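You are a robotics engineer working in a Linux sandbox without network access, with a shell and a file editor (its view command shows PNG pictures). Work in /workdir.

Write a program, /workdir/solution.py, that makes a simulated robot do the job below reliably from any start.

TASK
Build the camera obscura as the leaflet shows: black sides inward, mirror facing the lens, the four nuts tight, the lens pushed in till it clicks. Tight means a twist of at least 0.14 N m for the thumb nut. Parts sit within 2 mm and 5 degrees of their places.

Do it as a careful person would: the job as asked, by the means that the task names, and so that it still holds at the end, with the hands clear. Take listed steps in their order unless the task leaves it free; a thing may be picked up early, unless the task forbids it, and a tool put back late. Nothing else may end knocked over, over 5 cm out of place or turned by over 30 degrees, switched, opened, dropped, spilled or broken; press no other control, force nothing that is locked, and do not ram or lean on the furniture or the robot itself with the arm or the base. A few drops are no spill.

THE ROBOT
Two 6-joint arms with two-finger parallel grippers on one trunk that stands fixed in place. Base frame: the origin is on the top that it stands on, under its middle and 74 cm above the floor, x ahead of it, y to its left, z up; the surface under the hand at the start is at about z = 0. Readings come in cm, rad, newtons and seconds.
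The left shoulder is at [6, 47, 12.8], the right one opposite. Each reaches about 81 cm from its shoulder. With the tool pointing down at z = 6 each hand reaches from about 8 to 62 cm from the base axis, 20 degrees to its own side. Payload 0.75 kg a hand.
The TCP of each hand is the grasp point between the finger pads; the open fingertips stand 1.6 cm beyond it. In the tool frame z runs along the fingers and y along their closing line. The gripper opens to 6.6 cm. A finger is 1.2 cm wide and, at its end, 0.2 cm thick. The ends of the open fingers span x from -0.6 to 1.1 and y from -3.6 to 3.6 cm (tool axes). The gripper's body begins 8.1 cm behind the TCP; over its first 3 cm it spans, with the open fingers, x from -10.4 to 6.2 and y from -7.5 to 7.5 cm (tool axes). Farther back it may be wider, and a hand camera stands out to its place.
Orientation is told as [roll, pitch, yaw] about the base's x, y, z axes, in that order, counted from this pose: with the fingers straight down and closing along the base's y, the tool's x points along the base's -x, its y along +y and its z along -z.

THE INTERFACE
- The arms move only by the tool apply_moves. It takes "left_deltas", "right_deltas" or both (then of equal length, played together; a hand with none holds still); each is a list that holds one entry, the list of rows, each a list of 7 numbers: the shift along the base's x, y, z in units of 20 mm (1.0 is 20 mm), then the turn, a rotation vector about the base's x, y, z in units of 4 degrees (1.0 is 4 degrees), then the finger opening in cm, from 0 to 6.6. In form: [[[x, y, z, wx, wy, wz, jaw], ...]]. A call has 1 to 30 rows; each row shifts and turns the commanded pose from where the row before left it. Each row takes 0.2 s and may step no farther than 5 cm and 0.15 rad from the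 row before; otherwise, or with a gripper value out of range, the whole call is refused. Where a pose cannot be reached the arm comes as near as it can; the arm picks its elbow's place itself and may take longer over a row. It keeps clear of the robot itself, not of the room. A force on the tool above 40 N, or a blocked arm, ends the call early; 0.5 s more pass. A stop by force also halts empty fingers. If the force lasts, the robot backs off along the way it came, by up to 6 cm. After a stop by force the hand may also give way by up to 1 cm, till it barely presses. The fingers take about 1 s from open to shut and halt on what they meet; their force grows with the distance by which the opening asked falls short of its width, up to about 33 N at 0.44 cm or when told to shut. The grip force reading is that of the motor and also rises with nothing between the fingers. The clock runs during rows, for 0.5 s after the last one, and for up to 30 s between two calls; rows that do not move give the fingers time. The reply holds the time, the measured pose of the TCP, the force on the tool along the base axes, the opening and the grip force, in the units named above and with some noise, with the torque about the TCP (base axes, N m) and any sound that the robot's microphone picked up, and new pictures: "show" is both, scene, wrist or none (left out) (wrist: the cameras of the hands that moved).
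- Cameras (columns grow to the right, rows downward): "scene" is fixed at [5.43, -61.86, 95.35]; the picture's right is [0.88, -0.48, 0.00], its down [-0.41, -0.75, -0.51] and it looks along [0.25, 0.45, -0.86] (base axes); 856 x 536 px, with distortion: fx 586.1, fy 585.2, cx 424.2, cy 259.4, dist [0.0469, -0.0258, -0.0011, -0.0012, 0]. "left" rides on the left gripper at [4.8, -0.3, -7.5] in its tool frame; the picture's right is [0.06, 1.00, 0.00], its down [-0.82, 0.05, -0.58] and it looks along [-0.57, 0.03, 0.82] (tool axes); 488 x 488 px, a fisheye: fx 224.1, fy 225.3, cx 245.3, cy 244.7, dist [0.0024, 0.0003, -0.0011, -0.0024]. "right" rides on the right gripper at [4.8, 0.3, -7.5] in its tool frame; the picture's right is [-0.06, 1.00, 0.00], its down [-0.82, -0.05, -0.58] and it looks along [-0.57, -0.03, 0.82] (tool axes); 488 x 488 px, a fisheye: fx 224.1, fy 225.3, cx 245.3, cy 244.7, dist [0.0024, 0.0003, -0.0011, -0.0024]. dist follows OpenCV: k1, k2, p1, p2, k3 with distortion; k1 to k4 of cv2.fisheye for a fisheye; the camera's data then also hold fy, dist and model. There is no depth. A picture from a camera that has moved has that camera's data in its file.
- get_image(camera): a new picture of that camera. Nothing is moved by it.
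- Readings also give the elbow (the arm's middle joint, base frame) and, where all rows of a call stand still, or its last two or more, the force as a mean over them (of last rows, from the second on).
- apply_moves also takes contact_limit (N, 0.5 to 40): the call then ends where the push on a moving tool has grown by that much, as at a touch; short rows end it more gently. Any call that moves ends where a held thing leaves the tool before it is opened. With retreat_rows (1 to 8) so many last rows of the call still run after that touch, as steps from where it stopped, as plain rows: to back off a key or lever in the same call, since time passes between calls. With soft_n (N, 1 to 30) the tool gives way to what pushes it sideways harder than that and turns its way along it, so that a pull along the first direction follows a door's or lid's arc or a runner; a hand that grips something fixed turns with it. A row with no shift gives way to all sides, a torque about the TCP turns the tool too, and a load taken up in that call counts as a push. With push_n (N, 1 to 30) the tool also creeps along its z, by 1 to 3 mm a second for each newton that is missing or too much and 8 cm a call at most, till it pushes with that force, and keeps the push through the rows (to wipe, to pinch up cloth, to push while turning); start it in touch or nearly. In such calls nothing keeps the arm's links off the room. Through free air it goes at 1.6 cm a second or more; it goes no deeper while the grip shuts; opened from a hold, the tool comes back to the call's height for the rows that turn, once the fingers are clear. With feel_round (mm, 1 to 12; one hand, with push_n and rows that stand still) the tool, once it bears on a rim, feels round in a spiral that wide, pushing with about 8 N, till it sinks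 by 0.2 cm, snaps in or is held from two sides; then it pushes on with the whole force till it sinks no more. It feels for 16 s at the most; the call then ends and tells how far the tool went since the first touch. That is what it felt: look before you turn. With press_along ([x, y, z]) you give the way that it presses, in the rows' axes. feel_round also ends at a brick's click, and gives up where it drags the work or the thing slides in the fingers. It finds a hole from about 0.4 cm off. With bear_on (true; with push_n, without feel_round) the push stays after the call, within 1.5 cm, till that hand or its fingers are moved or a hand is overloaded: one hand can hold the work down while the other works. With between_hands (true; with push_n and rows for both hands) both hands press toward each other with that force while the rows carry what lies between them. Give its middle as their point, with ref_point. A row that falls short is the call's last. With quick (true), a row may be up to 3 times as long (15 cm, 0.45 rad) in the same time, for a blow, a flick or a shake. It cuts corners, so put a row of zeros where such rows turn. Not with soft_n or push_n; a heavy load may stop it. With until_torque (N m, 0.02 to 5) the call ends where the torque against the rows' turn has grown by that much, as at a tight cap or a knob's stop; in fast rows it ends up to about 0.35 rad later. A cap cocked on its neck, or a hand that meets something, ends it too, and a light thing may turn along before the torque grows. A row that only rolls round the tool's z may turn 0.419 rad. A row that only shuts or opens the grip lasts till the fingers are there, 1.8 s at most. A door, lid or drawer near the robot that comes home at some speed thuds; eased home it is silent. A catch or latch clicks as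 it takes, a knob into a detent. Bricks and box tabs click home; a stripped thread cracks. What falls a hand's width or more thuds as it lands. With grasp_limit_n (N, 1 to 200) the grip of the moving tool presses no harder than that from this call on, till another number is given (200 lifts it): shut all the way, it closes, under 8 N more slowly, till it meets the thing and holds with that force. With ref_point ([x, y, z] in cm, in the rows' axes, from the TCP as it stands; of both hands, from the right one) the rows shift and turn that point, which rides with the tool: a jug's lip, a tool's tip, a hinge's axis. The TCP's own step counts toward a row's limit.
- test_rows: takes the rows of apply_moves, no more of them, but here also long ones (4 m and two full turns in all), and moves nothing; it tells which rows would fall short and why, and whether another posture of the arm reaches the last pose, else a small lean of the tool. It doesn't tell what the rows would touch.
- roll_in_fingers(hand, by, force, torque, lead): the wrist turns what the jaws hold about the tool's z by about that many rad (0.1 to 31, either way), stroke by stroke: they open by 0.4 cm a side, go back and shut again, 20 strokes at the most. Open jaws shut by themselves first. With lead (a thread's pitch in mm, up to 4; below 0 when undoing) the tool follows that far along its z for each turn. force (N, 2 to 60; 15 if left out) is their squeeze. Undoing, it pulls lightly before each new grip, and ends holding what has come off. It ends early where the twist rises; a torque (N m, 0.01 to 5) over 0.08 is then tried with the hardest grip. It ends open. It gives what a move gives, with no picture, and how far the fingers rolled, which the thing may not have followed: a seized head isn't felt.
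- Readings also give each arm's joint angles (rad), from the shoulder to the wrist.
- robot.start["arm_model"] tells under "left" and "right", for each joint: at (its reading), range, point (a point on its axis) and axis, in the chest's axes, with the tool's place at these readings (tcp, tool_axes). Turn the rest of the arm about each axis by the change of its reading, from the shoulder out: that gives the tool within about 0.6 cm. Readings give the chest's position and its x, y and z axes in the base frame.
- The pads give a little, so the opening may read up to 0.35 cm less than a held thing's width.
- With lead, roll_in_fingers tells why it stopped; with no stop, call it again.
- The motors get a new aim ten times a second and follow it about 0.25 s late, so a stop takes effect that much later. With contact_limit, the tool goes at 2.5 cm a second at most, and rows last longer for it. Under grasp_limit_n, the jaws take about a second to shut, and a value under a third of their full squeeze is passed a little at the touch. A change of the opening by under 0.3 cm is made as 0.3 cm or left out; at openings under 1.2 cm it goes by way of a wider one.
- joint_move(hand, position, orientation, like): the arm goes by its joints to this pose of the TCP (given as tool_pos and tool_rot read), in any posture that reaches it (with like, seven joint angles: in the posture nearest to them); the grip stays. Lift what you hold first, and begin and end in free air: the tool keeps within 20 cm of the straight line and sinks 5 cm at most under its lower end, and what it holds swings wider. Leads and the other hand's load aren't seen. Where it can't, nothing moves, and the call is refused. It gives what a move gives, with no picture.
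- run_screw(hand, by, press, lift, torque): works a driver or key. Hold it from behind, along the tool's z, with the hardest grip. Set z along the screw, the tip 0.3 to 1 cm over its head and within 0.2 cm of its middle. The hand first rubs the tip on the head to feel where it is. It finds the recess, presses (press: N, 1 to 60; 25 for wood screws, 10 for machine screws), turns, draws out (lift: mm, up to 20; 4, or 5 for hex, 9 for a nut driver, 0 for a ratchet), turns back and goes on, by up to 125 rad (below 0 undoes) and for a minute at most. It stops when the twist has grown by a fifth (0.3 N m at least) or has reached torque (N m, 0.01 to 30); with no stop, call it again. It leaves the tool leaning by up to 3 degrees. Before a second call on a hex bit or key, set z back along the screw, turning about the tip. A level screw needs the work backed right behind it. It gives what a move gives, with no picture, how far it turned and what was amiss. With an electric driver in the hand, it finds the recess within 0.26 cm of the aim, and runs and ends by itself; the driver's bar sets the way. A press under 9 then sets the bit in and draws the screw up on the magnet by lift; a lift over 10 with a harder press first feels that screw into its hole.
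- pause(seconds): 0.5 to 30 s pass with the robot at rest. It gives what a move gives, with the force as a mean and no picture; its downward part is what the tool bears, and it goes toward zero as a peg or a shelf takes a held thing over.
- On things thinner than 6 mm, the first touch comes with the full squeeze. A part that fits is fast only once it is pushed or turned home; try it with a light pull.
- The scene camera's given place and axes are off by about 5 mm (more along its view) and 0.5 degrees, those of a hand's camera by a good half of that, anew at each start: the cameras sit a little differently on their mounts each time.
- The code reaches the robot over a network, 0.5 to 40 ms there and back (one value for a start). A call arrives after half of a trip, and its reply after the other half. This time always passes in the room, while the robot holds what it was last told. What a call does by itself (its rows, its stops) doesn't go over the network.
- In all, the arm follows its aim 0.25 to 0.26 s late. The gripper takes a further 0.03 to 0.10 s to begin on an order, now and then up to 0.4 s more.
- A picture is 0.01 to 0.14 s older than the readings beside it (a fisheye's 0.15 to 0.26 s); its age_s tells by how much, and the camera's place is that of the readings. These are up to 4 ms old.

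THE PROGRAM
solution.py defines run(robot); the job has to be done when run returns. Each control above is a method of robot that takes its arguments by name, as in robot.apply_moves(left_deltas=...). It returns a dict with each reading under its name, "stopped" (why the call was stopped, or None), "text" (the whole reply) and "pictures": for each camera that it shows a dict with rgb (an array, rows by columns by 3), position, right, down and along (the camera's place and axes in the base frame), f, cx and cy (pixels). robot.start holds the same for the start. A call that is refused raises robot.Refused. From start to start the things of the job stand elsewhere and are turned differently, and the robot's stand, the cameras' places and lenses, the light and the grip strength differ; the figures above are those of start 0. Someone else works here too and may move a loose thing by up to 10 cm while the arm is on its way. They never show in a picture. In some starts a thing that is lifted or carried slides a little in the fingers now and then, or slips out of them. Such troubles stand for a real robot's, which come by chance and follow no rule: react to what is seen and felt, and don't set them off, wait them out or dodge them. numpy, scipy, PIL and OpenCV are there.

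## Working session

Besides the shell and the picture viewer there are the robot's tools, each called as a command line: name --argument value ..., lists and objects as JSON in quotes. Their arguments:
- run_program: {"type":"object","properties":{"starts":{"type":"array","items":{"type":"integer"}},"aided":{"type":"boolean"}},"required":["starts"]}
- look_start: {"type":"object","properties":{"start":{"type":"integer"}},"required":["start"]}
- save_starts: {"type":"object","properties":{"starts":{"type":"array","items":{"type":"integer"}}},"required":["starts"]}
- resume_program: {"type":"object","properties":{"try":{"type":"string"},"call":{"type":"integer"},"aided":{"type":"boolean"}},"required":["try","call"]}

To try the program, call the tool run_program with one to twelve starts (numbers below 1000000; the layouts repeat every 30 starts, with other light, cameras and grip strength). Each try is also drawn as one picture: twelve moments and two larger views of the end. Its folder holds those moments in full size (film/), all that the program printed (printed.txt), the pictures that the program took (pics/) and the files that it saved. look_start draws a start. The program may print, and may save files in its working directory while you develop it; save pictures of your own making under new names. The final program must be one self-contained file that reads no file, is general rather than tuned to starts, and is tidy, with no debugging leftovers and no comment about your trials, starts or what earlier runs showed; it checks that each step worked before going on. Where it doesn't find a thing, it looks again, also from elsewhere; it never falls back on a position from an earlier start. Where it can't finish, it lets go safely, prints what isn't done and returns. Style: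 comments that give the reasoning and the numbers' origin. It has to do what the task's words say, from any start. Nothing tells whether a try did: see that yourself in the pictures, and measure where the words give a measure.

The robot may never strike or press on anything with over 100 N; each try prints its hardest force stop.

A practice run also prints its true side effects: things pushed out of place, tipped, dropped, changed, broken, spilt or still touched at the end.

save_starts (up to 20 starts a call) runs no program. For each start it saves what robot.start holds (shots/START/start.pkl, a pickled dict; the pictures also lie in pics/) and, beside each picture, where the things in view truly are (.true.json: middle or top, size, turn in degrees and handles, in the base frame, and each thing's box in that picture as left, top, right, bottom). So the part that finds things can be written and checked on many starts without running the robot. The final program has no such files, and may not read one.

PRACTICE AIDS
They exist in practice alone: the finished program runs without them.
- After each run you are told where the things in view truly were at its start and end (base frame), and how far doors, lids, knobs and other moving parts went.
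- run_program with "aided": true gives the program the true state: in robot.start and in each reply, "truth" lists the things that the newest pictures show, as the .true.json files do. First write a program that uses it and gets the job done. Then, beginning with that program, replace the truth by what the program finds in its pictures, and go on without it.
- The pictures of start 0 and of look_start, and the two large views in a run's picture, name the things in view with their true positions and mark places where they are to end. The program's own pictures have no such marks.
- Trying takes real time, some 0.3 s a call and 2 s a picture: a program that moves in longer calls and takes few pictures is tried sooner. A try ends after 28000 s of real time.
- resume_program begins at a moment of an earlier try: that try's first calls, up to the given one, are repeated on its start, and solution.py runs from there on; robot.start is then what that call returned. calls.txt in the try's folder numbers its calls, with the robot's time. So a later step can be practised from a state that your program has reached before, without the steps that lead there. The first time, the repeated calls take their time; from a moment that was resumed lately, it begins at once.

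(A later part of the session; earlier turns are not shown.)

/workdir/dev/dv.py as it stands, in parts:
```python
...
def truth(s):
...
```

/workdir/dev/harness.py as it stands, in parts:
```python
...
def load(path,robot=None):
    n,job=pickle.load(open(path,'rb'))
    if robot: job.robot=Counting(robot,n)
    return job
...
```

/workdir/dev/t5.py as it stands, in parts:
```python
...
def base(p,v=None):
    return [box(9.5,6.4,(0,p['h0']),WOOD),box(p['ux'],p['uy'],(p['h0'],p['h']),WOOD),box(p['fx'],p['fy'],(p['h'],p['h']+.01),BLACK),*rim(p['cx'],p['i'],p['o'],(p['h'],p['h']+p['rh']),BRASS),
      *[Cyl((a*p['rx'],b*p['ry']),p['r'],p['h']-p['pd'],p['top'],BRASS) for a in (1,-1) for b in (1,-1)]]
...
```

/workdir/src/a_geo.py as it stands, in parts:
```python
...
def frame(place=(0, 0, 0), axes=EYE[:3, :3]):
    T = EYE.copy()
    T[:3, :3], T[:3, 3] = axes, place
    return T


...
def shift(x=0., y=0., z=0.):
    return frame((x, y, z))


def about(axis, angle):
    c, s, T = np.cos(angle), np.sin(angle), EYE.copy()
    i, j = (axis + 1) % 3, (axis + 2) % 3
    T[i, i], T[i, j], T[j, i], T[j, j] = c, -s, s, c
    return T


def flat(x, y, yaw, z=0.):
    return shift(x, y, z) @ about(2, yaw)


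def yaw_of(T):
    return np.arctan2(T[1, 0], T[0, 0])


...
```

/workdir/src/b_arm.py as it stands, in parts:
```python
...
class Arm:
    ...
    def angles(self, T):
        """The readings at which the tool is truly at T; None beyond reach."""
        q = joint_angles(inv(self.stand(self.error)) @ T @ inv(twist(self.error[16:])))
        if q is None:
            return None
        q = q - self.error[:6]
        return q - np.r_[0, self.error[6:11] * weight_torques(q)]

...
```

```bash
cd /workdir; cat src/e_find.py; cat dev/harness.py dev/dv.py dev/fake.py dev/u.py; cat solution.py
```

```text
from d_vision import *

# ---------------------------------------------------------------- finding things

CELL = .5  # the search grid, cm
COARSE = np.stack(np.meshgrid(*[np.arange(1., 488, 3)] * 2), -1).reshape(-1, 2)  # every third pixel
EDGE = ANY + 1
# How well what is seen (columns: table, wood, brass, black, pale, an edge) suits what is expected (rows).
SUITS = np.array([[1, 0, 0, 0, .6, 0], [0, 1, .5, .5, 0, 0], [0, .4, 1, .2, 0, 0], [0, .3, .1, 1, 0, 0], [.4, 0, 0, 0, 1, 0],
                  [0, 1, .5, 1, 0, 0], [.7, .6, .8, .7, .8, 0], [0, 0, 0, 0, 0, 1]], np.float32)
ON_TABLE = np.array([3, 3, .03, .002, .002, .5])  # how far a thing on the table may shift and turn in a fit
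IN_STAND = np.array([3, 3, .05, .03, .004, .5])  # a panel can lean in its slot


def ramp(value, low, high):
    return np.clip((value - low) / (high - low), 0, 1)


def stuff_seen(view):
    """For each pixel, how much it looks like table, wood, brass, black, pale glass and an edge."""
    def hues(colour):
        return np.log(colour[..., 0] / colour[..., 1]), np.log(colour[..., 1] / colour[..., 2]), colour[..., 1]

    colour = (cv2.GaussianBlur(view.rgb.astype(np.float32), (0, 0), .6) + 4) / (view.white + 4)
    # The lamps differ in colour, so the table's own tint is followed across the picture.
    red, yellow, light = hues(colour[::8, ::8])
    plain = ((np.abs(red) < .1) & (np.abs(yellow) < .2) & (light > .6)).astype(np.float32)
    tint = (cv2.GaussianBlur(colour[::8, ::8] * plain[..., None], (0, 0), 6) + .01) / (cv2.GaussianBlur(plain, (0, 0), 6) + .01)[..., None]
    red, yellow, light = hues(colour / cv2.resize(tint, colour.shape[:2]))
    brass = ramp(yellow - red, .08, .25) * ramp(yellow, .15, .3)
    wood = ramp(red, .08, .18) * (1 - brass)
    black = ramp(light, .48, .33) * (1 - brass - wood)
    pale = ramp(yellow, -.04, -.1) * ramp(light, .7, .85) * (1 - brass - wood)
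    edge = ramp(cv2.morphologyEx(np.log(light), cv2.MORPH_GRADIENT, np.ones((5, 5))), .12, .4)
    return np.stack([1 - wood - brass - black - pale, wood, brass, black, pale, edge], -1)


def apart(a, b):
    return norm(a.middle - b.middle) > (5 if a.name == b.name == "stand" else 1.5) and clearance([a], [b], 0) > -.3


class Search:
    """Finds things in a few views. What is found, or known beforehand, is left out of later searches."""

    def __init__(self, views, known):
        self.views, self.known = views, []
        self.stuff = {view: (stuff_seen(view) * 255).astype(np.uint8) for view in views}
        self.rays = {view: view.rays(COARSE).astype(np.float32) for view in views}
        self.unexplained = {view: view.shows(COARSE) for view in views}
        for view in views:
            self.hide(view, [view.hand, *view.robot])
        self.add(*known)

    def hide(self, view, things):
        covered = (cast(things, view.eye, self.rays[view])[3] >= 0).reshape(163, 163).astype(np.uint8)
        self.unexplained[view] &= cv2.dilate(covered, np.ones((3, 3))).ravel() == 0

    def add(self, *things):
        self.known += things
        for view in self.views:
            self.hide(view, things)

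    def layer(self, xs, ys, z):
        """For each stuff, how well the points at this height suit it, over all views that see them."""
        points = np.stack(np.broadcast_arrays(xs[None], ys[:, None], z), -1).astype(np.float32)
        total = np.tile(np.float32([.12, .03, .03, .03, .03, .03]), (*points.shape[:2], 1))
        for view in self.views:
            near = (30 / norm(points - view.eye)) ** 2
            some = near > .25
            pixels = np.clip(view.project(points[some]) + .5, 0, 487).astype(int)
            weight = near[some] * self.unexplained[view][pixels[:, 1] // 3 * 163 + pixels[:, 0] // 3] / 255
            total[some] += self.stuff[view][pixels[:, 1], pixels[:, 0]] * weight[:, None]
        return (total / total[..., :5].sum(2, keepdims=True)) @ SUITS.T

    def guesses(self, kind, middle, half, count):
        """The likeliest frames for a thing of this kind in that rectangle, from slices through its shape."""
        pad = kind.pad
        xs, ys = [np.arange(-int(h / CELL) - pad, int(h / CELL) + pad + 1) * CELL + m for m, h in zip(middle, half)]
        score = np.zeros((len(kind.yaws), len(ys), len(xs)), np.float32)
        for z, stencils in kind.stencils.items():
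            suits = cv2.split(self.layer(xs, ys, z + kind.rest[2, 3]))
            for number, stuff, stencil in stencils:
                score[number] += cv2.filter2D(suits[stuff], -1, stencil)
        score, found = score[:, pad:-pad, pad:-pad], []
        for _ in range(count):
            k, j, i = np.unravel_index(score.argmax(), score.shape)
            found.append((score[k, j, i], flat(xs[pad + i], ys[pad + j], kind.yaws[k]) @ kind.rest))
            score[np.abs(wrap(kind.yaws - kind.yaws[k])) < .4, max(j - 4, 0):j + 5, max(i - 4, 0):i + 5] = 0
        return found

    def cover(self, thing, view):
        """Over the unexplained pixels that the thing would cover: their number, how they suit it, and how the table."""
        _, _, stuff, which = cast([thing], view.eye, self.rays[view])
        some = (which == 0) & self.unexplained[view]
        x, y = COARSE[some].astype(int).T
        seen = self.stuff[view][y, x] / 255
        return np.array([some.sum(), (seen * SUITS[stuff[some]]).sum(), seen[:, TABLE].sum()])

    def judge(self, part):
        """Fits a guess to the edges in its best views. Gives how well it then suits them (0 to 1), and how much it explains."""
        covers = {view: self.cover(part, view)[0] for view in self.views if norm(part.middle - view.eye) < 55}
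        views = [view for view in sorted(covers, key=covers.get)[-6:] if covers[view] > 8]
        edges = adjust(views, {part: part.kind.play}, self.known + part.support(), (6, 4, 2.5, 1.5))
        count, suited, bare = sum([self.cover(part, view) for view in views], np.array([1, 0, 0]))
        part.marks = agreement(edges), suited / count
        return (2 * agreement(edges) + suited / count) / 3, suited - bare

    def find(self, kinds, middle, half):
        """One part for each entry of kinds, as far as they show. Kinds that look alike compete for what is seen."""
        judged, found, wanted = [], [], list(kinds)
        for kind in dict.fromkeys(kinds):
            for score, T in self.guesses(kind, middle, half, kind.tries * kinds.count(kind) + 2):
                parts = [Part(kind, T @ about(2, turned)) for turned in kind.turns if score > .45]
                judged += [(*self.judge(part), part) for part in parts]
                for part in parts: part.score = score
        for mark, _, part in sorted(judged, key=lambda entry: -entry[0] * (entry[1] if len(set(kinds)) > 1 else 1)):
            whole = [part, *part.support()]
            if mark > .55 and part.kind in wanted and all(apart(thing, other) for thing in whole for other in self.known):
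                found.append(part)
                wanted.remove(part.kind)
                self.add(*whole)
        self.judged = judged
        return found

    def riddles(self, count, fixed):
        """The places on the table that look least like bare table, though nothing known is there."""
        xs, ys = [np.arange(m - h, m + h, CELL) for m, h in zip(TABLE_MIDDLE, TABLE_HALF)]
        points = np.stack(np.broadcast_arrays(xs[None], ys[:, None], .7), -1)
        odd = 1 - self.layer(xs, ys, .7)[..., TABLE]
        for thing in self.known + fixed:
            odd[thing.shape.distance(at(inv(thing.T), points.reshape(-1, 3))).reshape(odd.shape) < 1.5] = 0
        odd, found = cv2.GaussianBlur(odd, (0, 0), 1.5), []
        for _ in range(count):
            found.append(points[np.unravel_index(odd.argmax(), odd.shape)] + [0, 0, 2])
            odd[norm(points[..., :2] - found[-1][:2]) < 9] = 0
        return found


class Part(Thing):
    def __init__(self, kind, T):
        super().__init__(kind.shape, T, kind.name)
        self.kind = kind

    def support(self):
        """The stand or cradle that it comes in."""
        return [Thing(self.kind.stand, flat(*self.T[:2, 3], yaw_of(self.T)), "stand")] if self.kind.stand else []


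class Kind:
    """A kind of part: its shape, the heights at which slices tell it best, and the turn after which these look the same.

    turns are those that only its edges or faces tell apart; height is where it rests in its stand.
    """

    def __init__(self, name, shape, slices, period=360, turns=(0,), count=1, stand=None, height=0, play=ON_TABLE, tries=4, edges=False):
        self.name, self.shape, self.slices, self.turns, self.count = name, shape, slices, np.multiply(turns, DEG), count
        self.stand, self.rest, self.play, self.tries, self.edges = stand, shift(z=height), play, tries, edges
        self.yaws = np.arange(0, period, min(30, 5 * max(1, round(12 / shape.radius)))) * DEG
        self.pad = int((norm(np.maximum(-shape.low, shape.high)[:2]) + 2) / CELL)

    def stencils(self):
        """For each slice, turn and stuff: where that stuff belongs. The part, its upper edges and the table round it count alike."""
        grid = np.stack(np.meshgrid(*[np.arange(-self.pad, self.pad + 1) * CELL] * 2), -1).reshape(-1, 2)
        wires = self.shape.skin[self.shape.distance(self.shape.skin + [0, 0, .1]) > .03]
        stencils = {z: [] for z in self.slices}
        for number, yaw in enumerate(self.yaws):
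            masks = []
            for z in self.slices:
                points = at(about(2, -yaw), np.c_[grid, np.full(len(grid), z)])
                distance, stuff = np.full(len(grid), np.inf), np.full(len(grid), -1)
                for solid in self.shape.solids:
                    gap = solid.distance(points)
                    distance, stuff = np.minimum(distance, gap), np.where(gap < .1, np.ravel(solid.stuff)[0], stuff)
                stuff[(distance > .6) & (distance < 1.7)] = TABLE
                if self.edges:
                    stuff[norm(points[:, None] - wires).min(1) < .36] = EDGE
                masks += [(z, one, stuff == one) for one in np.unique(stuff[stuff >= 0])]
            groups = [one if one in (TABLE, EDGE) else WOOD for _, one, _ in masks]
            for (z, one, mask), group in zip(masks, groups):
                total = len(set(groups)) * sum(other.sum() for (_, _, other), its in zip(masks, groups) if its == group)
                stencils[z].append((number, one, (mask / total).reshape(2 * self.pad + 1, -1).astype(np.float32)))
        return stencils


PANELS = dict(period=180, turns=(0, 180), stand=STAND, height=.8, play=IN_STAND, tries=3, edges=True)
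KINDS = {kind.name: kind for kind in (
    Kind("base", BASE, (FLOOR,)),
    Kind("top plate", PLATE, (.75,), period=180, turns=(0, 180), tries=2),
    Kind("side panel", SIDE, (6.5, 7.55), count=2, **PANELS),
    Kind("lens board", BOARD, (6.5, 7.55), **PANELS),
    Kind("end panel", END, (6.5, 7.55), **PANELS),
    Kind("hood", HOOD, (1.8, 4.8)),
    Kind("mirror block", MIRROR, (.85, 2.6, 4.4, 6.1), tries=6, edges=True),
    Kind("lens", LENS, (0, 1), stand=CRADLE, height=2.55, play=np.array([3, 3, .05, .001, .005, .5]), tries=8),
    Kind("screen", SCREEN, (.75,), period=90),
    Kind("post", POST, (2, 7.5), period=90, count=4),
    Kind("nut", NUT, (.8,), period=1, count=4, tries=2))}
PRINT = Kind("leaflet", DRAWINGS, DRAWN_AT)
PRINT.yaws = np.arange(-20, 21, 2) * DEG  # it faces the robot
# Large, clear things are sought first; each line's kinds are sought together.
FAMILIES = [["top plate"], ["hood"], ["lens"], ["post"], ["side panel", "lens board", "end panel"], ["screen"], ["mirror block"], ["nut"]]
TABLE_MIDDLE, TABLE_HALF = (32, 0), (39.5, 70)


def sight_base(view):
    """The base as this one picture shows it, in the camera's own axes, however wrongly that is placed; or None."""
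    kind = KINDS["base"]
    # Within about 40 degrees of straight down, the camera's unknown tilt hardly changes how the base looks.
    score, T = Search([view], []).guesses(kind, view.eye[:2], (26, 26), 1)[0]
    fits = []
    for half_turn in (EYE, about(2, np.pi)) if score > .66 else ():
        base = Part(kind, T @ half_turn)
        edges = adjust([view], {base: np.array([2, 2, 2, .08, .08, .1])}, [], (12, 9, 6, 4, 2.5, 1.5))
        if edges and edges[0].strong.sum() > 200 and agreement(edges) > .55:
            fits.append((agreement(edges), inv(view.T) @ base.T))
    return max(fits, key=lambda fit: fit[0], default=(0, None))[1]


def calibrate(views, sightings):
    """Finds the arms' errors that make all sightings of the base agree, and gives the base."""
    def alike(A, B):
        return norm(offset(A, B)[:3]) < 7 and norm(offset(A, B)[3:]) < 15 * DEG

    frames = [view.T @ T for view, T in sightings.items()]
    usual = max(frames, key=lambda A: sum(alike(A, B) for B in frames))
    base = Part(KINDS["base"], flat(*usual[:2, 3], yaw_of(usual)))
    good = [view for view, T in zip(sightings, frames) if alike(T, usual)]
    for view in good:  # each camera starts where it sees the base rightly; the fit shares that out among the joints
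        view.slack = untwist(twist(view.slack) @ inv(view.T) @ base.T @ inv(sightings[view]))
        view.place()
    adjust(good, {base: ON_TABLE}, [], (6, 4, 3, 2, 1.5), calibrate=True)
    for view in views:
        view.place()
    return base
"""Development only: runs the steps, counts calls, pickles the state after each step."""
import sys,os,time,pickle,traceback,glob
sys.path.insert(0,'/workdir/src'); sys.setrecursionlimit(10000)
import numpy as np
np.set_printoptions(precision=2,suppress=True,linewidth=200)
class Counting:
    def __init__(s,robot,n=0): s.r=robot; s.n=n; s.start=robot.start; s.Refused=robot.Refused; s.log=[]
    def __getattr__(s,k):
        f=getattr(s.r,k)
        def g(**a):
            r=f(**a); s.n+=1
            return r
        return g
def save(job,name):
    r=job.robot; job.robot=None
    pickle.dump((r.n,job),open(f'{name}.pkl','wb')); job.robot=r
    print(f'[{name}] call {r.n} t={job.reply["clock"]:.0f} cpu={time.process_time():.0f}',flush=True)
def load(path,robot=None):
    n,job=pickle.load(open(path,'rb'))
    if robot: job.robot=Counting(robot,n)
    return job
def start_no(): return int(os.getcwd().split('start')[-1].split('_')[0])
import sys,pickle,json,time,os
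os.environ.setdefault('OMP_NUM_THREADS','1'); os.environ.setdefault('OPENBLAS_NUM_THREADS','1')
sys.path.insert(0,'/workdir/src')
from e_find import *
import u
np.set_printoptions(precision=2,suppress=True,linewidth=200)
STARTS=[0,1,5,6,9,10,15,22,23,28]
def survey(s,run='010'):
    L=pickle.load(open(f'/workdir/runs/{run}_start{s}/log.pkl','rb'))
    arms=[Arm(n,L[0]) for n in ('left','right')]; V=[]
    for r in L[1:]:
        for a in arms:
            a.note(r)
            if a.name in r['pictures']: V.append(View(a,r['pictures'][a.name]))
    return arms,V
SH={'camera base':BASE,'grooved post':POST,'top plate':PLATE,'viewing hood':HOOD,'mirror block':MIRROR,'frosted screen':SCREEN,'thumb nut':NUT,'side panel':SIDE,'end panel':END,'lens board':BOARD}
def truth(s):
    th={}
    for c in ('scene','left','right'):
        for t in json.load(open(f'/workdir/shots/{s%30}/pics/000_{c}.true.json'))['things']: th[(t['name'],tuple(t['centre']))]=t
    out=[]
    for t in th.values():
        n=t['name']; x,y,_=t['centre']; T=flat(x,y,t['yaw']*DEG,t['foot_top_z'][0])
        if n=='lens board': T=T@shift(y=.5)
        if n=='grooved post' and t['tilt']: continue
        out.append(Thing(SH[n],T,n))
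        if 'panel' in n or 'board' in n: out.append(Thing(STAND,shift(z=-.8)@T,'stand'))
    return out
def overlay(view,things,others=(),size=300,crop=True,pad=10,raw=False):
    E=[e for e in [view.edges(t,[*things,*others]) for t in things] if e]
    uv=np.vstack([view.pixels(e.in_camera()) for e in E]) if E else np.zeros((0,2))
    lo,hi=(np.maximum(uv.min(0)-pad,0).astype(int),np.minimum(uv.max(0)+pad,487).astype(int)) if crop and len(uv) else (np.array([0,0]),np.array([488,488]))
    zoom=size/(hi-lo).max()
    im=cv2.resize(view.rgb[lo[1]:hi[1],lo[0]:hi[0]],None,fx=zoom,fy=zoom,interpolation=cv2.INTER_CUBIC)
    for e in [] if raw else E:
        e.match(2)
        for p,a,st in zip(view.pixels(e.in_camera()),e.agreement(),e.strong):
            q=(p-lo+.5)*zoom-.5
            cv2.circle(im,tuple(np.round(q*16).astype(int)),14,(0,255,0) if a>.5 else (255,0,0) if st else (0,120,255),-1,cv2.LINE_AA,4)
    out=np.zeros((size,size,3),np.uint8); h,w=min(size,im.shape[0]),min(size,im.shape[1]); out[:h,:w]=im[:h,:w]; return out
"""A kinematic stand-in for the robot, to catch plain bugs before a real try."""
from dv import *
class Fake:
    Refused=RuntimeError
    def __init__(s,n):
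        s.L=pickle.load(open(f'/workdir/runs/010_start{n}/log.pkl','rb')); s.start=s.L[0]; s.r=dict(s.start); s.i=0
    def apply_moves(s,show='none',**k):
        s.r=dict(s.r,stopped=None,text='')
        for h in ('left','right'):
            T=frame(s.r[h+'_tool_pos'],Rotation.from_euler('xyz',s.r[h+'_tool_rot']).as_matrix())
            for row in k.get(h+'_deltas',[[]])[0]:
                assert norm(np.array(row[:3]))*2<5 and norm(np.array(row[3:6]))*4*DEG<.15,row
                T=moved(T,np.array(row[:6])*np.repeat([2,4*DEG],3)); s.r['clock']+=.2
            s.r[h+'_tool_pos']=list(T[:3,3]); s.r[h+'_tool_rot']=list(Rotation.from_matrix(T[:3,:3]).as_euler('xyz'))
        if show!='none': s.i=min(s.i+1,10); s.r['pictures']=s.L[s.i]['pictures']
        return s.r
if __name__=='__main__':
    from g_survey import *
    from harness import *
    print(links(HOME)[2])
    j=Surveyor(Counting(Fake(6))); j.sweep_views(0); j.sweep_views(35); j.views=[]; print(len(j.views),j.reply['clock'],time.process_time())
import numpy as np, cv2, json
def load(path):
    c=json.load(open(path.replace('.png','.json')))
    c={k:(np.array(v) if isinstance(v,list) else v) for k,v in c.items()}
    c['rgb']=cv2.imread(path)[:,:,::-1].copy()
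    return c
def projc(c,X):
    if c['model']=='fisheye':
        r=np.hypot(X[...,0],X[...,1])+1e-12; th=np.arctan2(r,X[...,2]); k=c['dist']; t2=th*th
        d=th*(1+t2*(k[0]+t2*(k[1]+t2*(k[2]+t2*k[3]))))/r
        return np.stack([c['f']*X[...,0]*d+c['cx'],c['fy']*X[...,1]*d+c['cy']],-1)
    x=X[...,0]/X[...,2]; y=X[...,1]/X[...,2]; k1,k2,p1,p2,k3=c['dist']; r2=x*x+y*y
    g=1+r2*(k1+r2*(k2+r2*k3))
    return np.stack([c['f']*(x*g+2*p1*x*y+p2*(r2+2*x*x))+c['cx'],c['fy']*(y*g+p1*(r2+2*y*y)+2*p2*x*y)+c['cy']],-1)
def axes(c): return np.stack([c['right'],c['down'],c['along']],1)
def proj(c,P): return projc(c,(np.asarray(P,float)-c['position'])@axes(c))
def planeview(c,o,u,v,w,h,s):
    a,b=np.meshgrid(np.arange(int(w*s))/s,np.arange(int(h*s))/s)
    P=np.array(o,float)+a[...,None]*np.array(u,float)+b[...,None]*np.array(v,float)
    m=proj(c,P).astype(np.float32)
    return cv2.remap(c['rgb'],m[...,0],m[...,1],cv2.INTER_CUBIC)
def save(p,im): cv2.imwrite(p,np.ascontiguousarray(im[:,:,::-1]))
def grid(ims,n):
    while len(ims)%n: ims=ims+[np.zeros_like(ims[0])]
    return np.vstack([np.hstack(ims[i:i+n]) for i in range(0,len(ims),n)])
def lookat(c,P,half,size=400):
    """pinhole view centred on world point P, half = half width in cm at that distance, world z up"""
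    d=np.array(P,float)-c['position']; r=np.linalg.norm(d); d/=r
    x=np.cross(d,[0,0,1.]) if abs(d[2])<0.97 else c['right']-d*(d@c['right'])
    x/=np.linalg.norm(x); y=np.cross(d,x)
    return planeview(c,np.array(P)-half*x-half*y,x,y,2*half+1e-6,2*half+1e-6,size/2/half)
import os; os.environ['OPENBLAS_NUM_THREADS']='1'
import sys; sys.path.insert(0,'/workdir/dev')
from harness import *
from g_survey import *
import dv,u
def run(robot):
    cv2.setNumThreads(1)
    job=load(f'/workdir/runs/014_start26/lifted.pkl',robot); base=job.base; arm,G,T0=job.arm,job.G,job.T0
    arm.note(robot.start); job.reply=robot.start; arm.aim=arm.q; arm.jaw=0
    def rep(t,T): r=job.reply; print(t,offset(T,arm.pose())/np.repeat([1,DEG],3),'dq',np.round((arm.q-arm.angles(T))*1e3).astype(int),'F',r.get(arm.name+'_wrist_force'),'gap',arm.gap)
    def go(T,n,lift):
        a=job.last; job.last=T; w=offset(a,T)
        job.send({arm:[arm.angles(shift(z=lift)@moved(a,w*(k+1)/n)) for k in range(n)]},still=1)
    job.last=T0; L=1.2
    go(T0,2,L); rep('up',T0)
    B=T0@inv(G)
    for name,dx,dy,a in [('y',0,-2,0),('y',0,-4,0),('y',0,-6,0),('y',0,-3,0),('y',0,1,0),('x',-2,1,0),('x',-4,1,0),('x',-5,0,0),('x',-2,0,0),('x',1,0,0),('r',1,0,20),('r',1,0,40),('r',1,0,70),('r',1,0,40),('r',0,0,20)]:
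        T=shift(dx,dy)@B@about(2,a*DEG)@G; go(T,10,L); rep(f'{name}{dx},{dy},{a}',T)
    v=job.snap(arm); base.T=T=arm.pose()@inv(G)
    E=adjust([v],{base:np.array([1,1,2,.05,.1,.05])},[],(16,12,8,6,4,2,1.5)); print('  fit %.2f'%agreement(E),offset(T,base.T)/np.repeat([1,DEG],3),base.T[:3,3])
    go(job.last,2,0)
    job.grip(arm,6.6,3)
    job.glide(arm,shift(z=12)@arm.pose(),still=2)
```

```bash
cd /workdir; python dev/tab.py; cat dev/tab.py; ls runs; ls start0/pics
```

```text
{'centre', 'name', 'box', 'size', 'foot_top_z', 'yaw', 'tilt'} ['camera base', 'end panel', 'frosted screen', 'grooved post', 'lens board', 'mirror block', 'side panel', 'thumb nut', 'top plate', 'viewing hood']
== camera base {(19.0, 12.8, 11.0)}
0: (25,-8,-3); 1: (27,-12,-77); 2: (32,-1,-163); 3: (19,-2,-87); 4: (24,15,-135); 5: (30,14,-87); 6: (21,22,61); 7: (30,-14,-16); 8: (21,-7,-89); 9: (35,-13,-13); 10: (37,-1,-97); 11: (26,4,-9); 12: (25,-6,-78); 13: (16,-11,-6); 14: (34,10,-81); 15: (38,-11,-84); 16: (34,-3,-88); 17: (32,-9,-93); 18: (20,9,1); 19: (33,-1,-98); 20: (35,-8,-83); 21: (17,4,94); 22: (16,1,0); 23: (25,-13,-177); 24: (18,-9,-102); 25: (31,-0,-88); 26: (36,-4,-82); 27: (29,-8,-108); 28: (42,2,81); 29: (34,-10,-102); 
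== end panel {(7.3, 0.4, 7.6)}
0: (30,30,-99); 1: (38,22,-112); 2: (34,30,-92); 3: (32,34,-93); 4: (44,44,-73); 5: (30,34,-109); 6: (41,52,-68); 7: (25,26,-88); 8: (29,32,-98); 9: (33,26,-111); 10: (40,40,-97); 11: (37,38,-81); 12: (25,35,-86); 13: (26,28,-93); 14: (36,49,-84); 15: (48,21,-76); 16: (39,35,-65); 17: (43,28,-77); 18: (28,40,-52); 19: (45,36,-91); 20: (36,28,-66); 21: (36,40,-110); 22: (29,42,-100); 23: (30,26,-97); 24: (27,18,-88); 25: (31,36,-62); 26: (32,31,-87); 27: (46,30,-97); 28: (38,45,-59); 29: (49,29,-93); 
== frosted screen {(5.8, 5.8, 1.4)}
0: (59,-44,-105); 1: (36,-50,105); 2: (33,-44,-59); 3: (30,-50,-44); 4: (18,-22,91); 5: (42,-24,179); 6: (41,-25,-27); 7: (56,-43,-101); 8: (1,-24,11); 9: (68,-45,36); 10: (17,-35,51); 11: (45,-40,22); 12: (-2,-33,177); 13: (39,-58,-40); 14: (13,2,96); 15: (8,-23,-96); 16: (37,-51,-93); 17: (39,-61,-100); 18: (60,-32,-169); 19: (29,-42,65); 20: (54,-40,-4); 21: (53,-42,100); 22: (26,-14,113); 23: (4,-29,-172); 24: (-4,-29,-68); 25: (45,-26,76); 26: (56,-36,88); 27: (58,-50,83); 28: (36,-45,-78); 29: (38,-50,-91); 
== grooved post {(2.2, 2.2, 8.0)}
0: (56,19,-66) (20,13,-174) (37,32,-128) (32,19,-178)
1: (39,-6,-65) (36,14,-83) (27,25,148) (46,29,-137)
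2: (53,26,-163) (44,36,27) (14,21,140) (22,37,-49)
3: (35,26,-70) (15,28,111) (40,22,61) (8,29,-19)
4: (47,10,57) (51,60,129) (44,51,-33) (43,24,71)
5: (17,11,-107) (52,34,150) (22,52,-136) (7,30,-148,T90)
6: (38,28,-172) (43,64,-109) (40,22,-142) (31,46,35)
7: (46,2,130) (34,1,165) (47,38,45) (48,22,-39)
8: (38,-25,147) (26,39,88) (35,23,-157) (26,13,-96)
9: (42,7,-28) (38,38,64) (43,28,82) (40,-1,19)
10: (50,-4,65) (32,13,168) (32,30,172) (45,12,28)
11: (47,6,-33) (47,31,-141) (8,10,28) (11,27,-64)
12: (37,1,-100) (45,23,-30) (22,42,-7) (39,29,87)
13: (36,-4,-18) (26,21,-115) (18,26,-41) (44,16,-134)
14: (14,18,-81) (47,50,121) (43,26,102) (39,56,-96)
15: (47,6,-177) (52,28,12) (25,-9,27) (37,39,125)
16: (23,19,-136) (41,19,-9) (48,44,-122) (38,24,132)
17: (57,26,114) (46,-7,127) (32,24,22) (26,31,27)
18: (41,27,87) (46,30,-71) (46,44,-107) (33,31,92)
19: (45,-8,-7) (31,14,180) (38,37,-118) (32,45,-59)
20: (49,-20,35) (42,36,-145) (34,8,116) (14,31,82)
21: (43,18,17) (48,31,152) (55,26,124) (36,15,41)
22: (46,40,173) (30,17,37) (26,19,-46) (34,12,-161)
23: (58,24,-153) (41,-11,-116) (50,9,146) (66,19,-84)
24: (27,5,148) (36,-16,80) (14,19,-11) (36,10,-45)
25: (53,30,5) (41,47,90) (42,21,86) (45,28,121)
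26: (25,6,167) (37,43,-145) (9,34,135) (23,14,3)
27: (52,8,154) (56,14,-74) (9,19,-176) (34,8,-176)
28: (22,6,-113) (37,20,27) (63,22,112) (50,48,94)
29: (48,14,71) (32,27,-115) (25,32,-36) (40,33,37)

== lens board {(7.3, 7.6, 1.4)}
0: (17,20,-80); 1: (11,26,-59); 2: (12,29,-78); 3: (21,36,-104); 4: (20,55,-109); 5: (25,44,-99); 6: (28,54,-82); 7: (12,21,-90); 8: (14,26,-56); 9: (11,28,-78); 10: (19,38,-74); 11: (20,38,-102); 12: (9,20,-108); 13: (11,25,-94); 14: (20,44,-109); 15: (15,26,-94); 16: (26,40,-69); 17: (12,28,-105); 18: (10,32,-120); 19: (18,34,-87); 20: (25,26,-92); 21: (24,38,-123); 22: (-1,31,-108); 23: (13,23,-59); 24: (7,30,-56); 25: (12,32,-116); 26: (21,37,-71); 27: (21,26,-71); 28: (16,34,-114); 29: (17,29,-96); 
== mirror block {(5.4, 5.4, 6.2)}
0: (30,-53,-109); 1: (25,-52,-62); 2: (21,-40,-53); 3: (20,-34,-83); 4: (29,-23,-76); 5: (15,-26,-61); 6: (25,-23,-98); 7: (21,-50,-101); 8: (24,-50,-44); 9: (25,-53,-67); 10: (28,-42,-82); 11: (18,-29,-91); 12: (28,-48,-73); 13: (24,-50,-64); 14: (18,-28,-42); 15: (22,-42,-111); 16: (20,-39,-83); 17: (31,-51,-111); 18: (19,-31,-88); 19: (15,-30,-75); 20: (32,-54,-43); 21: (26,-43,-45); 22: (14,-32,-84); 23: (25,-50,-82); 24: (28,-45,-94); 25: (22,-37,-44); 26: (8,-30,-109); 27: (31,-49,-62); 28: (21,-34,-97); 29: (23,-48,-80); 
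== side panel {(13.1, 0.4, 7.6)}
0: (28,12,-102) (39,12,-65); 1: (23,9,-114) (33,8,-89); 2: (23,26,-114) (41,21,-84); 3: (15,16,-57) (25,19,-59); 4: (26,35,-88) (35,40,-80); 5: (15,27,-108) (39,32,-78); 6: (24,42,-98) (36,38,-88); 7: (16,8,-70) (33,13,-111); 8: (18,11,-83) (33,1,-76); 9: (15,3,-83) (29,9,-67); 10: (22,25,-85) (39,22,-64); 11: (26,25,-97) (35,22,-82); 12: (20,13,-120) (34,16,-90); 13: (20,7,-104) (30,6,-64); 14: (18,30,-65) (31,35,-114); 15: (25,15,-114) (36,15,-110); 16: (12,19,-78) (31,20,-73); 17: (26,17,-74) (37,12,-78); 18: (22,28,-94) (33,20,-88); 19: (26,22,-89) (38,18,-105); 20: (25,14,-84) (42,14,-62); 21: (23,23,-103) (34,25,-84); 22: (13,26,-92) (27,30,-86); 23: (26,13,-56) (42,11,-69); 24: (8,10,-60) (18,13,-90); 25: (13,13,-67) (23,26,-78); 26: (12,17,-77) (29,16,-87); 27: (25,12,-90) (38,14,-96); 28: (11,15,-74) (29,29,-58); 29: (24,13,-103) (40,14,-57); 
== thumb nut {(2.0, 2.1, 1.2)}
0: (37,25,29) (35,-35,101) (44,-16,-164)
1: (50,-21,124) (49,-4,-63) (47,-26,109)
2: (49,19,-149) (51,8,-35) (33,15,29)
3: (36,8,74) (48,-18,-162) (40,-36,31)
4: (40,11,86) (52,17,109) (45,-0,142)
5: (47,22,15) (50,-4,56) (61,39,-28)
6: (50,37,34) (42,12,-132) (50,20,33)
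7: (11,-7,87) (39,4,-91) (41,15,-145)
8: (32,-12,-135) (31,-19,125) (8,-14,-79)
9: (44,13,2) (12,-7,-3) (50,-21,-157)
10: (37,33,95) (21,-6,170) (12,-3,169)
11: (45,-17,-105) (13,-16,-120) (24,-13,-24)
12: (28,20,-120) (48,-35,-128) (8,-10,155)
13: (42,-18,-87) (32,-25,13) (42,-4,-127)
14: (30,25,-178) (45,17,38) (47,-2,-156)
15: (19,-3,-63) (59,-34,106) (49,-10,34)
16: (25,13,117) (16,0,-120) (45,-10,-137)
17: (24,6,-135) (36,-29,-47) (17,-10,157)
18: (33,51,65) (39,2,-131) (37,11,77)
19: (52,5,145) (47,-17,-37) (19,0,95)
20: (47,29,-53) (14,-14,-105) (22,2,85)
21: (60,30,123) (30,-3,1) (39,-8,-122)
22: (-5,10,40) (20,15,-112) (-2,-10,83)
23: (43,26,131) (40,-16,96) (43,-3,30)
24: (37,-23,71) (-2,-22,85) (31,-20,-100)
25: (48,0,68) (29,16,28) (14,4,26)
26: (38,14,40) (6,-5,110) (7,-10,-55)
27: (41,-18,-22) (60,7,65) (12,-0,81)
28: (17,5,11) (43,16,-148) (26,-4,-79)
29: (52,-1,59) (46,-1,-64) (47,-25,48)

== top plate {(16.6, 10.8, 2.8)}
0: (22,-33,-11); 1: (28,-34,20); 2: (28,-23,15); 3: (2,-16,-72); 4: (17,-7,-7); 5: (26,-13,-11); 6: (24,-5,91); 7: (22,-33,179); 8: (22,-32,-94); 9: (23,-34,45); 10: (11,-18,1); 11: (33,-26,-177); 12: (23,-28,95); 13: (24,-38,9); 14: (38,-14,-85); 15: (39,-34,56); 16: (36,-24,-96); 17: (18,-31,61); 18: (26,-11,12); 19: (30,-26,8); 20: (21,-32,-108); 21: (16,-20,-160); 22: (13,-17,-86); 23: (35,-33,42); 24: (22,-32,-165); 25: (15,-22,4); 26: (22,-26,-87); 27: (14,-30,147); 28: (22,-18,-130); 29: (31,-31,99); 
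== viewing hood {(7.2, 7.2, 5.5)}
0: (44,-26,35); 1: (67,-46,-74); 2: (48,-27,-11); 3: (41,0,3); 4: (43,-12,77); 5: (68,-25,-65); 6: (51,-12,92); 7: (40,-36,116); 8: (41,-34,-68); 9: (44,-39,49); 10: (48,-28,-49); 11: (48,-8,-98); 12: (42,-21,55); 13: (45,-37,-40); 14: (53,-17,-14); 15: (22,-20,-31); 16: (60,-36,-56); 17: (45,-26,-141); 18: (44,-20,72); 19: (48,-26,93); 20: (42,-28,-96); 21: (38,5,78); 22: (43,-29,121); 23: (54,-47,-152); 24: (23,-60,-81); 25: (36,-22,176); 26: (39,-27,-116); 27: (38,-30,-86); 28: (38,-25,-1); 29: (12,-10,168); 
import json
allk=set()
T={}
for s in range(30):
    th={}
    for c in ('scene','left','right'):
        for t in json.load(open(f'shots/{s}/pics/000_{c}.true.json'))['things']:
            allk|=set(t.keys())
            th[(t['name'],tuple(t['centre']))]=t
    T[s]=list(th.values())
names=sorted({t['name'] for s in T for t in T[s]})
print(allk,names)
for n in names:
    print('==',n, {tuple(t['size']) for s in T for t in T[s] if t['name']==n})
    for s in T:
        print(s,end=': ')
        print(' '.join(f"({t['centre'][0]:.0f},{t['centre'][1]:.0f},{t['yaw']:.0f}"+(f",T{t['tilt']}" if t['tilt'] and n not in('lens board',) else '')+")" for t in T[s] if t['name']==n),end='; ' if n not in('grooved post','thumb nut') else '\n')
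    print()
002_start1
004_start0
005_start0
006_start0
007_start3
008_start3
009_start11
009_start3
010_start0
010_start1
010_start10
010_start15
010_start22
010_start23
010_start28
010_start5
010_start6
010_start9
011_start13
011_start22
011_start24
011_start28
011_start3
011_start5
011_start6
011_start8
012_start0
012_start13
012_start15
012_start22
012_start24
012_start26
012_start4
012_start9
013_start0
013_start24
013_start26
013_start3
013_start4
013_start9
014_start26
015_start26
016_start26
000_left.json
000_left.png
000_right.json
000_right.png
000_scene.json
000_scene.png
```

View /workdir/start0/pics/000_scene.png

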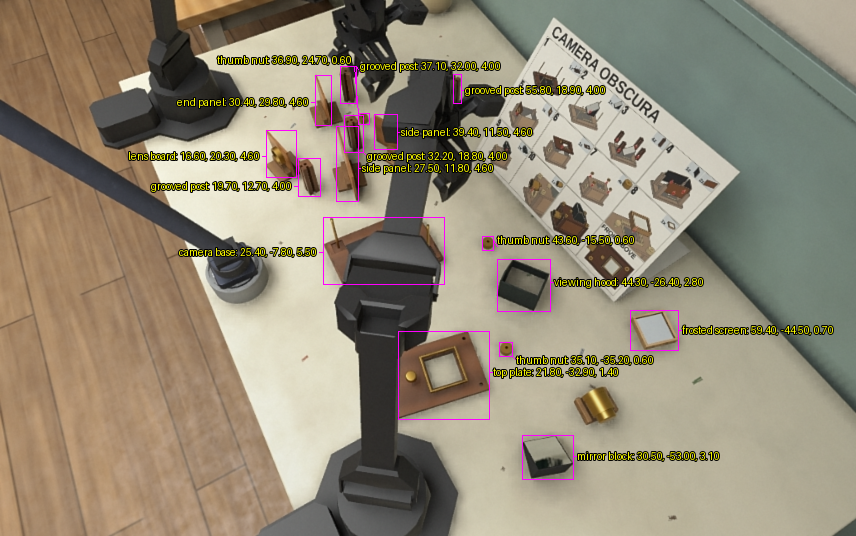

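```bash
cd /workdir
cat > src/h_plan.py <<'E'
from g_survey import *

# ---------------------------------------------------------------- grasps and seats

PAD = 1.  # a grasp is told by the point this far beyond the TCP, 0.7 cm short of the fingertips
LEANS = (0, 15, -15, 30, -30, 45, -45, 60, -60)  # about the closing line, which keeps the pads flat on a part's faces


def pinch(x, y, z, yaw=0, lean=0):
    """The tool in a part's frame. At yaw 0 the fingers close along the part's y."""
    return flat(x, y, yaw * DEG, z) @ DOWN @ about(1, lean * DEG) @ shift(z=-PAD)


class Handling:
    """How a kind of part is taken: its width there, the opening to come with, how far it rises to get free, and its grasps.

    places lists x, y, z, yaw and a cost; each also counts with the hand turned half round, and at each lean.
    """

    def __init__(self, width, opening, rise, places, leans=LEANS):
        self.width, self.opening, self.rise = width, opening, rise
        self.grasps = [(pinch(x, y, z, yaw + half, lean), cost + (lean / 35) ** 2)
                       for x, y, z, yaw, cost in places for half in (0, 180) for lean in leans]


HANDLING = {
    "mirror block": Handling(5.4, OPEN, 2, [(1, 0, 2.6, 0, 0)]),
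    "post": Handling(2.2, 4, 2, [(0, 0, 6.2, yaw, 0) for yaw in (0, 90)]),
    "side panel": Handling(.4, 2.4, 2.5, [(0, 0, 5.8, 0, 0)]),
    "end panel": Handling(.4, 2.4, 2.5, [(0, 0, 5.8, 0, 0)]),
    "lens board": Handling(.4, 2.4, 2.5, [(0, 0, 6.5, 0, 0)]),
    "top plate": Handling(1.52, 3.4, 2, [(KNOB, 0, 1.9, yaw, 0) for yaw in range(0, 180, 30)], LEANS[:7]),
    "nut": Handling(2, 3.8, 2, [(0, 0, .9, yaw, 0) for yaw in range(0, 180, 30)]),
    "screen": Handling(5.8, OPEN, 2, [(0, 0, 1.35, yaw, 0) for yaw in (0, 90)]),
    "hood": Handling(.27, 2.2, 2, [(-3.46, 0, 3.8, 90, 0), (-1.3, 3.46, 3.6, 0, .3), (-1.3, -3.46, 3.6, 0, .3)]),
    "lens": Handling(3.7, 5.4, 3, [(-1.7, 0, 0, 0, 0)])}


class Seat:
    """Where a part belongs on the base, and the way by which it comes in. turns are those that leave it the same."""

    def __init__(self, name, T, depth, turns=(0,), axis=2):
        self.name, self.frames, self.depth = name, [T @ about(axis, angle * DEG) for angle in turns], depth
        self.out = np.array([0, 0, 1.] if axis == 2 else [-1., 0, 0])


TOP = POCKET + 8  # of the posts and panels
DECK = TOP + .8  # of the top plate
# The leaflet's steps in their order; the seats of one step may be filled in any order.
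STEPS = [
    [Seat("mirror block", shift(WINDOW, 0, FLOOR), .4)],
    [Seat("post", flat(*place, yaw * DEG, POCKET), ROD_TOP - POCKET) for place, yaw in zip(RODS, (180, 90, 0, -90))],
    [Seat("side panel", flat(0, y, yaw * DEG, FLOOR), PANEL_HEIGHT) for y, yaw in ((-4.3, 0), (4.3, 180))],
    [Seat("end panel", flat(7.2, 0, 90 * DEG, FLOOR), PANEL_HEIGHT)],
    [Seat("lens board", flat(-7.2, 0, -90 * DEG, FLOOR), PANEL_HEIGHT)],
    [Seat("top plate", shift(z=TOP), ROD_TOP - TOP)],
    [Seat("nut", shift(*place, DECK), ROD_TOP - DECK, range(0, 360, 30)) for place in RODS],
    [Seat("screen", shift(WINDOW, 0, DECK), .52, (0, 90, 180, 270))],
    [Seat("hood", shift(WINDOW, 0, DECK), 1.4)],
    [Seat("lens", shift(-8.4, 0, FLOOR + BORE), 1.18, (0, 15, -15, 30, -30), axis=0)]]
E
cat > dev/t24.py <<'E'
from dv import *
from h_plan import *
st=pickle.load(open('/workdir/shots/0/start.pkl','rb'))
arms=[Arm(n,st) for n in ('left','right')]
def cost(arm,T,G,away):
    t=T@G; qs=[arm.angles(t),arm.angles(shift(*away)@t)]
    c=max(map(strain,qs))
    return c if c==np.inf or abs(qs[0][5]-qs[1][5])<1 else np.inf
for s in range(30):
    th=truth(s); base=[t for t in th if t.name=='camera base'][0]
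    out=[]
    for step in STEPS:
        for seat in step:
            H=HANDLING[seat.name]; best=[]
            for arm in arms:
                gr=[(G,c) for G,c in H.grasps if seat.name!='nut' or G[2,2]<-.99]
                best.append(min(c+cost(arm,base.T@F,G,base.T[:3,:3]@seat.out*(seat.depth+1)) for F in seat.frames[:4] for G,c in gr))
            f=lambda b:'-' if b==np.inf else str(min(9,int(b)))
            out.append(f(best[0])+f(best[1]))
        out.append('|')
    print('%2d'%s,'(%3.0f,%3.0f,%4.0f)'%(*base.T[:2,3],yaw_of(base.T)/DEG),' '.join(out))
E
cd dev; python t24.py
```

```text
 0 ( 25, -8,  -3) 10 | 00 10 00 00 | -0 00 | 00 | 00 | 00 | -0 -0 -0 00 | 00 | 00 | 00 |
 1 ( 27,-12, -77) 00 | 50 30 00 00 | 00 10 | -0 | 30 | 00 | -0 -0 20 -0 | 10 | 10 | 00 |
 2 ( 32, -1,-163) 00 | 00 00 01 00 | 00 60 | 00 | 01 | 00 | -0 00 0- -3 | 00 | 00 | 00 |
 3 ( 19, -2, -87) 00 | 00 00 00 00 | 00 00 | 50 | 00 | 00 | -0 -0 00 02 | 00 | 00 | 00 |
 4 ( 24, 15,-135) 00 | 00 01 0- 03 | 02 01 | 01 | 0- | 01 | 0- 0- 0- 0- | 01 | 01 | 04 |
 5 ( 30, 14, -87) 00 | 01 00 03 0- | 01 02 | 01 | 0- | 01 | 0- 0- 0- 0- | 01 | 01 | 04 |
 6 ( 21, 22,  61) 03 | 0- 0- 01 01 | 02 03 | 0- | 0- | 01 | 0- 0- 0- 0- | 03 | 03 | 00 |
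 7 ( 30,-14, -16) 30 | 30 -0 10 00 | -0 10 | 50 | 10 | 00 | -0 -0 -0 -0 | 20 | 10 | 00 |
 8 ( 21, -7, -89) 00 | 10 10 00 00 | 00 00 | -0 | 00 | 00 | -0 -0 00 00 | 00 | 00 | 00 |
 9 ( 35,-13, -13) 40 | 50 -0 20 00 | -0 20 | -0 | 10 | 10 | -0 -0 -0 -0 | 30 | 20 | 00 |
10 ( 37, -1, -97) 00 | 30 10 00 01 | 00 10 | 30 | 05 | 00 | -0 -0 0- 2- | 00 | 00 | 00 |
11 ( 26,  4,  -9) 00 | 00 00 00 00 | 00 06 | 00 | 00 | 00 | 0- 20 00 0- | 00 | 00 | 00 |
12 ( 25, -6, -78) 00 | 10 10 00 00 | 00 00 | -0 | 00 | 00 | -0 -0 00 00 | 00 | 00 | 00 |
13 ( 16,-11,  -6) 20 | 00 10 00 00 | -0 10 | 00 | 00 | 00 | -0 -0 -0 00 | 00 | 00 | 00 |
14 ( 34, 10, -81) 00 | 01 00 03 0- | 01 02 | 00 | 0- | 01 | 1- 02 0- 0- | 01 | 01 | 02 |
15 ( 38,-11, -84) 10 | -0 30 00 10 | 10 20 | -0 | 20 | 00 | -0 -0 -0 -- | 10 | 10 | 00 |
16 ( 34, -3, -88) 00 | 10 10 00 01 | 00 00 | -0 | 01 | 00 | -0 -0 0- 0- | 00 | 00 | 00 |
17 ( 32, -9, -93) 00 | 30 10 00 00 | 00 10 | -0 | 00 | 00 | -0 -0 00 -1 | 10 | 10 | 00 |
18 ( 20,  9,   1) 01 | 01 00 00 00 | 00 0- | 00 | 00 | 00 | 0- 0- 00 0- | 00 | 00 | 00 |
19 ( 33, -1, -98) 00 | 10 00 00 01 | 00 00 | 20 | 04 | 00 | -0 -0 0- 0- | 00 | 00 | 00 |
20 ( 35, -8, -83) 00 | 30 20 00 00 | 00 10 | -0 | 10 | 00 | -0 -0 00 -- | 10 | 10 | 00 |
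21 ( 17,  4,  94) 00 | 00 00 00 00 | 00 00 | 05 | 00 | 00 | 0- 0- 00 00 | 00 | 00 | 00 |
22 ( 16,  1,   0) 00 | 00 00 00 00 | 00 00 | 00 | 00 | 00 | 01 00 00 00 | 00 | 00 | 00 |
23 ( 25,-13,-177) -0 | 10 00 00 30 | 40 -0 | 00 | 10 | 10 | -0 -0 -0 -0 | 00 | 10 | 00 |
24 ( 18, -9,-102) 00 | 10 10 00 00 | 00 00 | -0 | 00 | 00 | -0 -0 00 00 | 00 | 00 | 00 |
25 ( 31, -0, -88) 00 | 10 00 00 01 | 00 00 | 30 | 02 | 00 | -0 -0 0- 0- | 00 | 00 | 00 |
26 ( 36, -4, -82) 00 | 20 10 00 01 | 00 00 | -0 | 00 | 00 | -0 -0 02 1- | 00 | 10 | 00 |
27 ( 29, -8,-108) 00 | 30 10 00 00 | 00 10 | 30 | 00 | 00 | -0 -0 00 -1 | 00 | 00 | 00 |
28 ( 42,  2,  81) 00 | 01 03 30 10 | 11 00 | 0- | 20 | 00 | 0- -- -- -0 | 00 | 01 | 10 |
29 ( 34,-10,-102) 10 | -0 30 00 10 | 10 30 | -0 | 00 | 00 | -0 -0 20 -2 | 10 | 10 | 00 |
```

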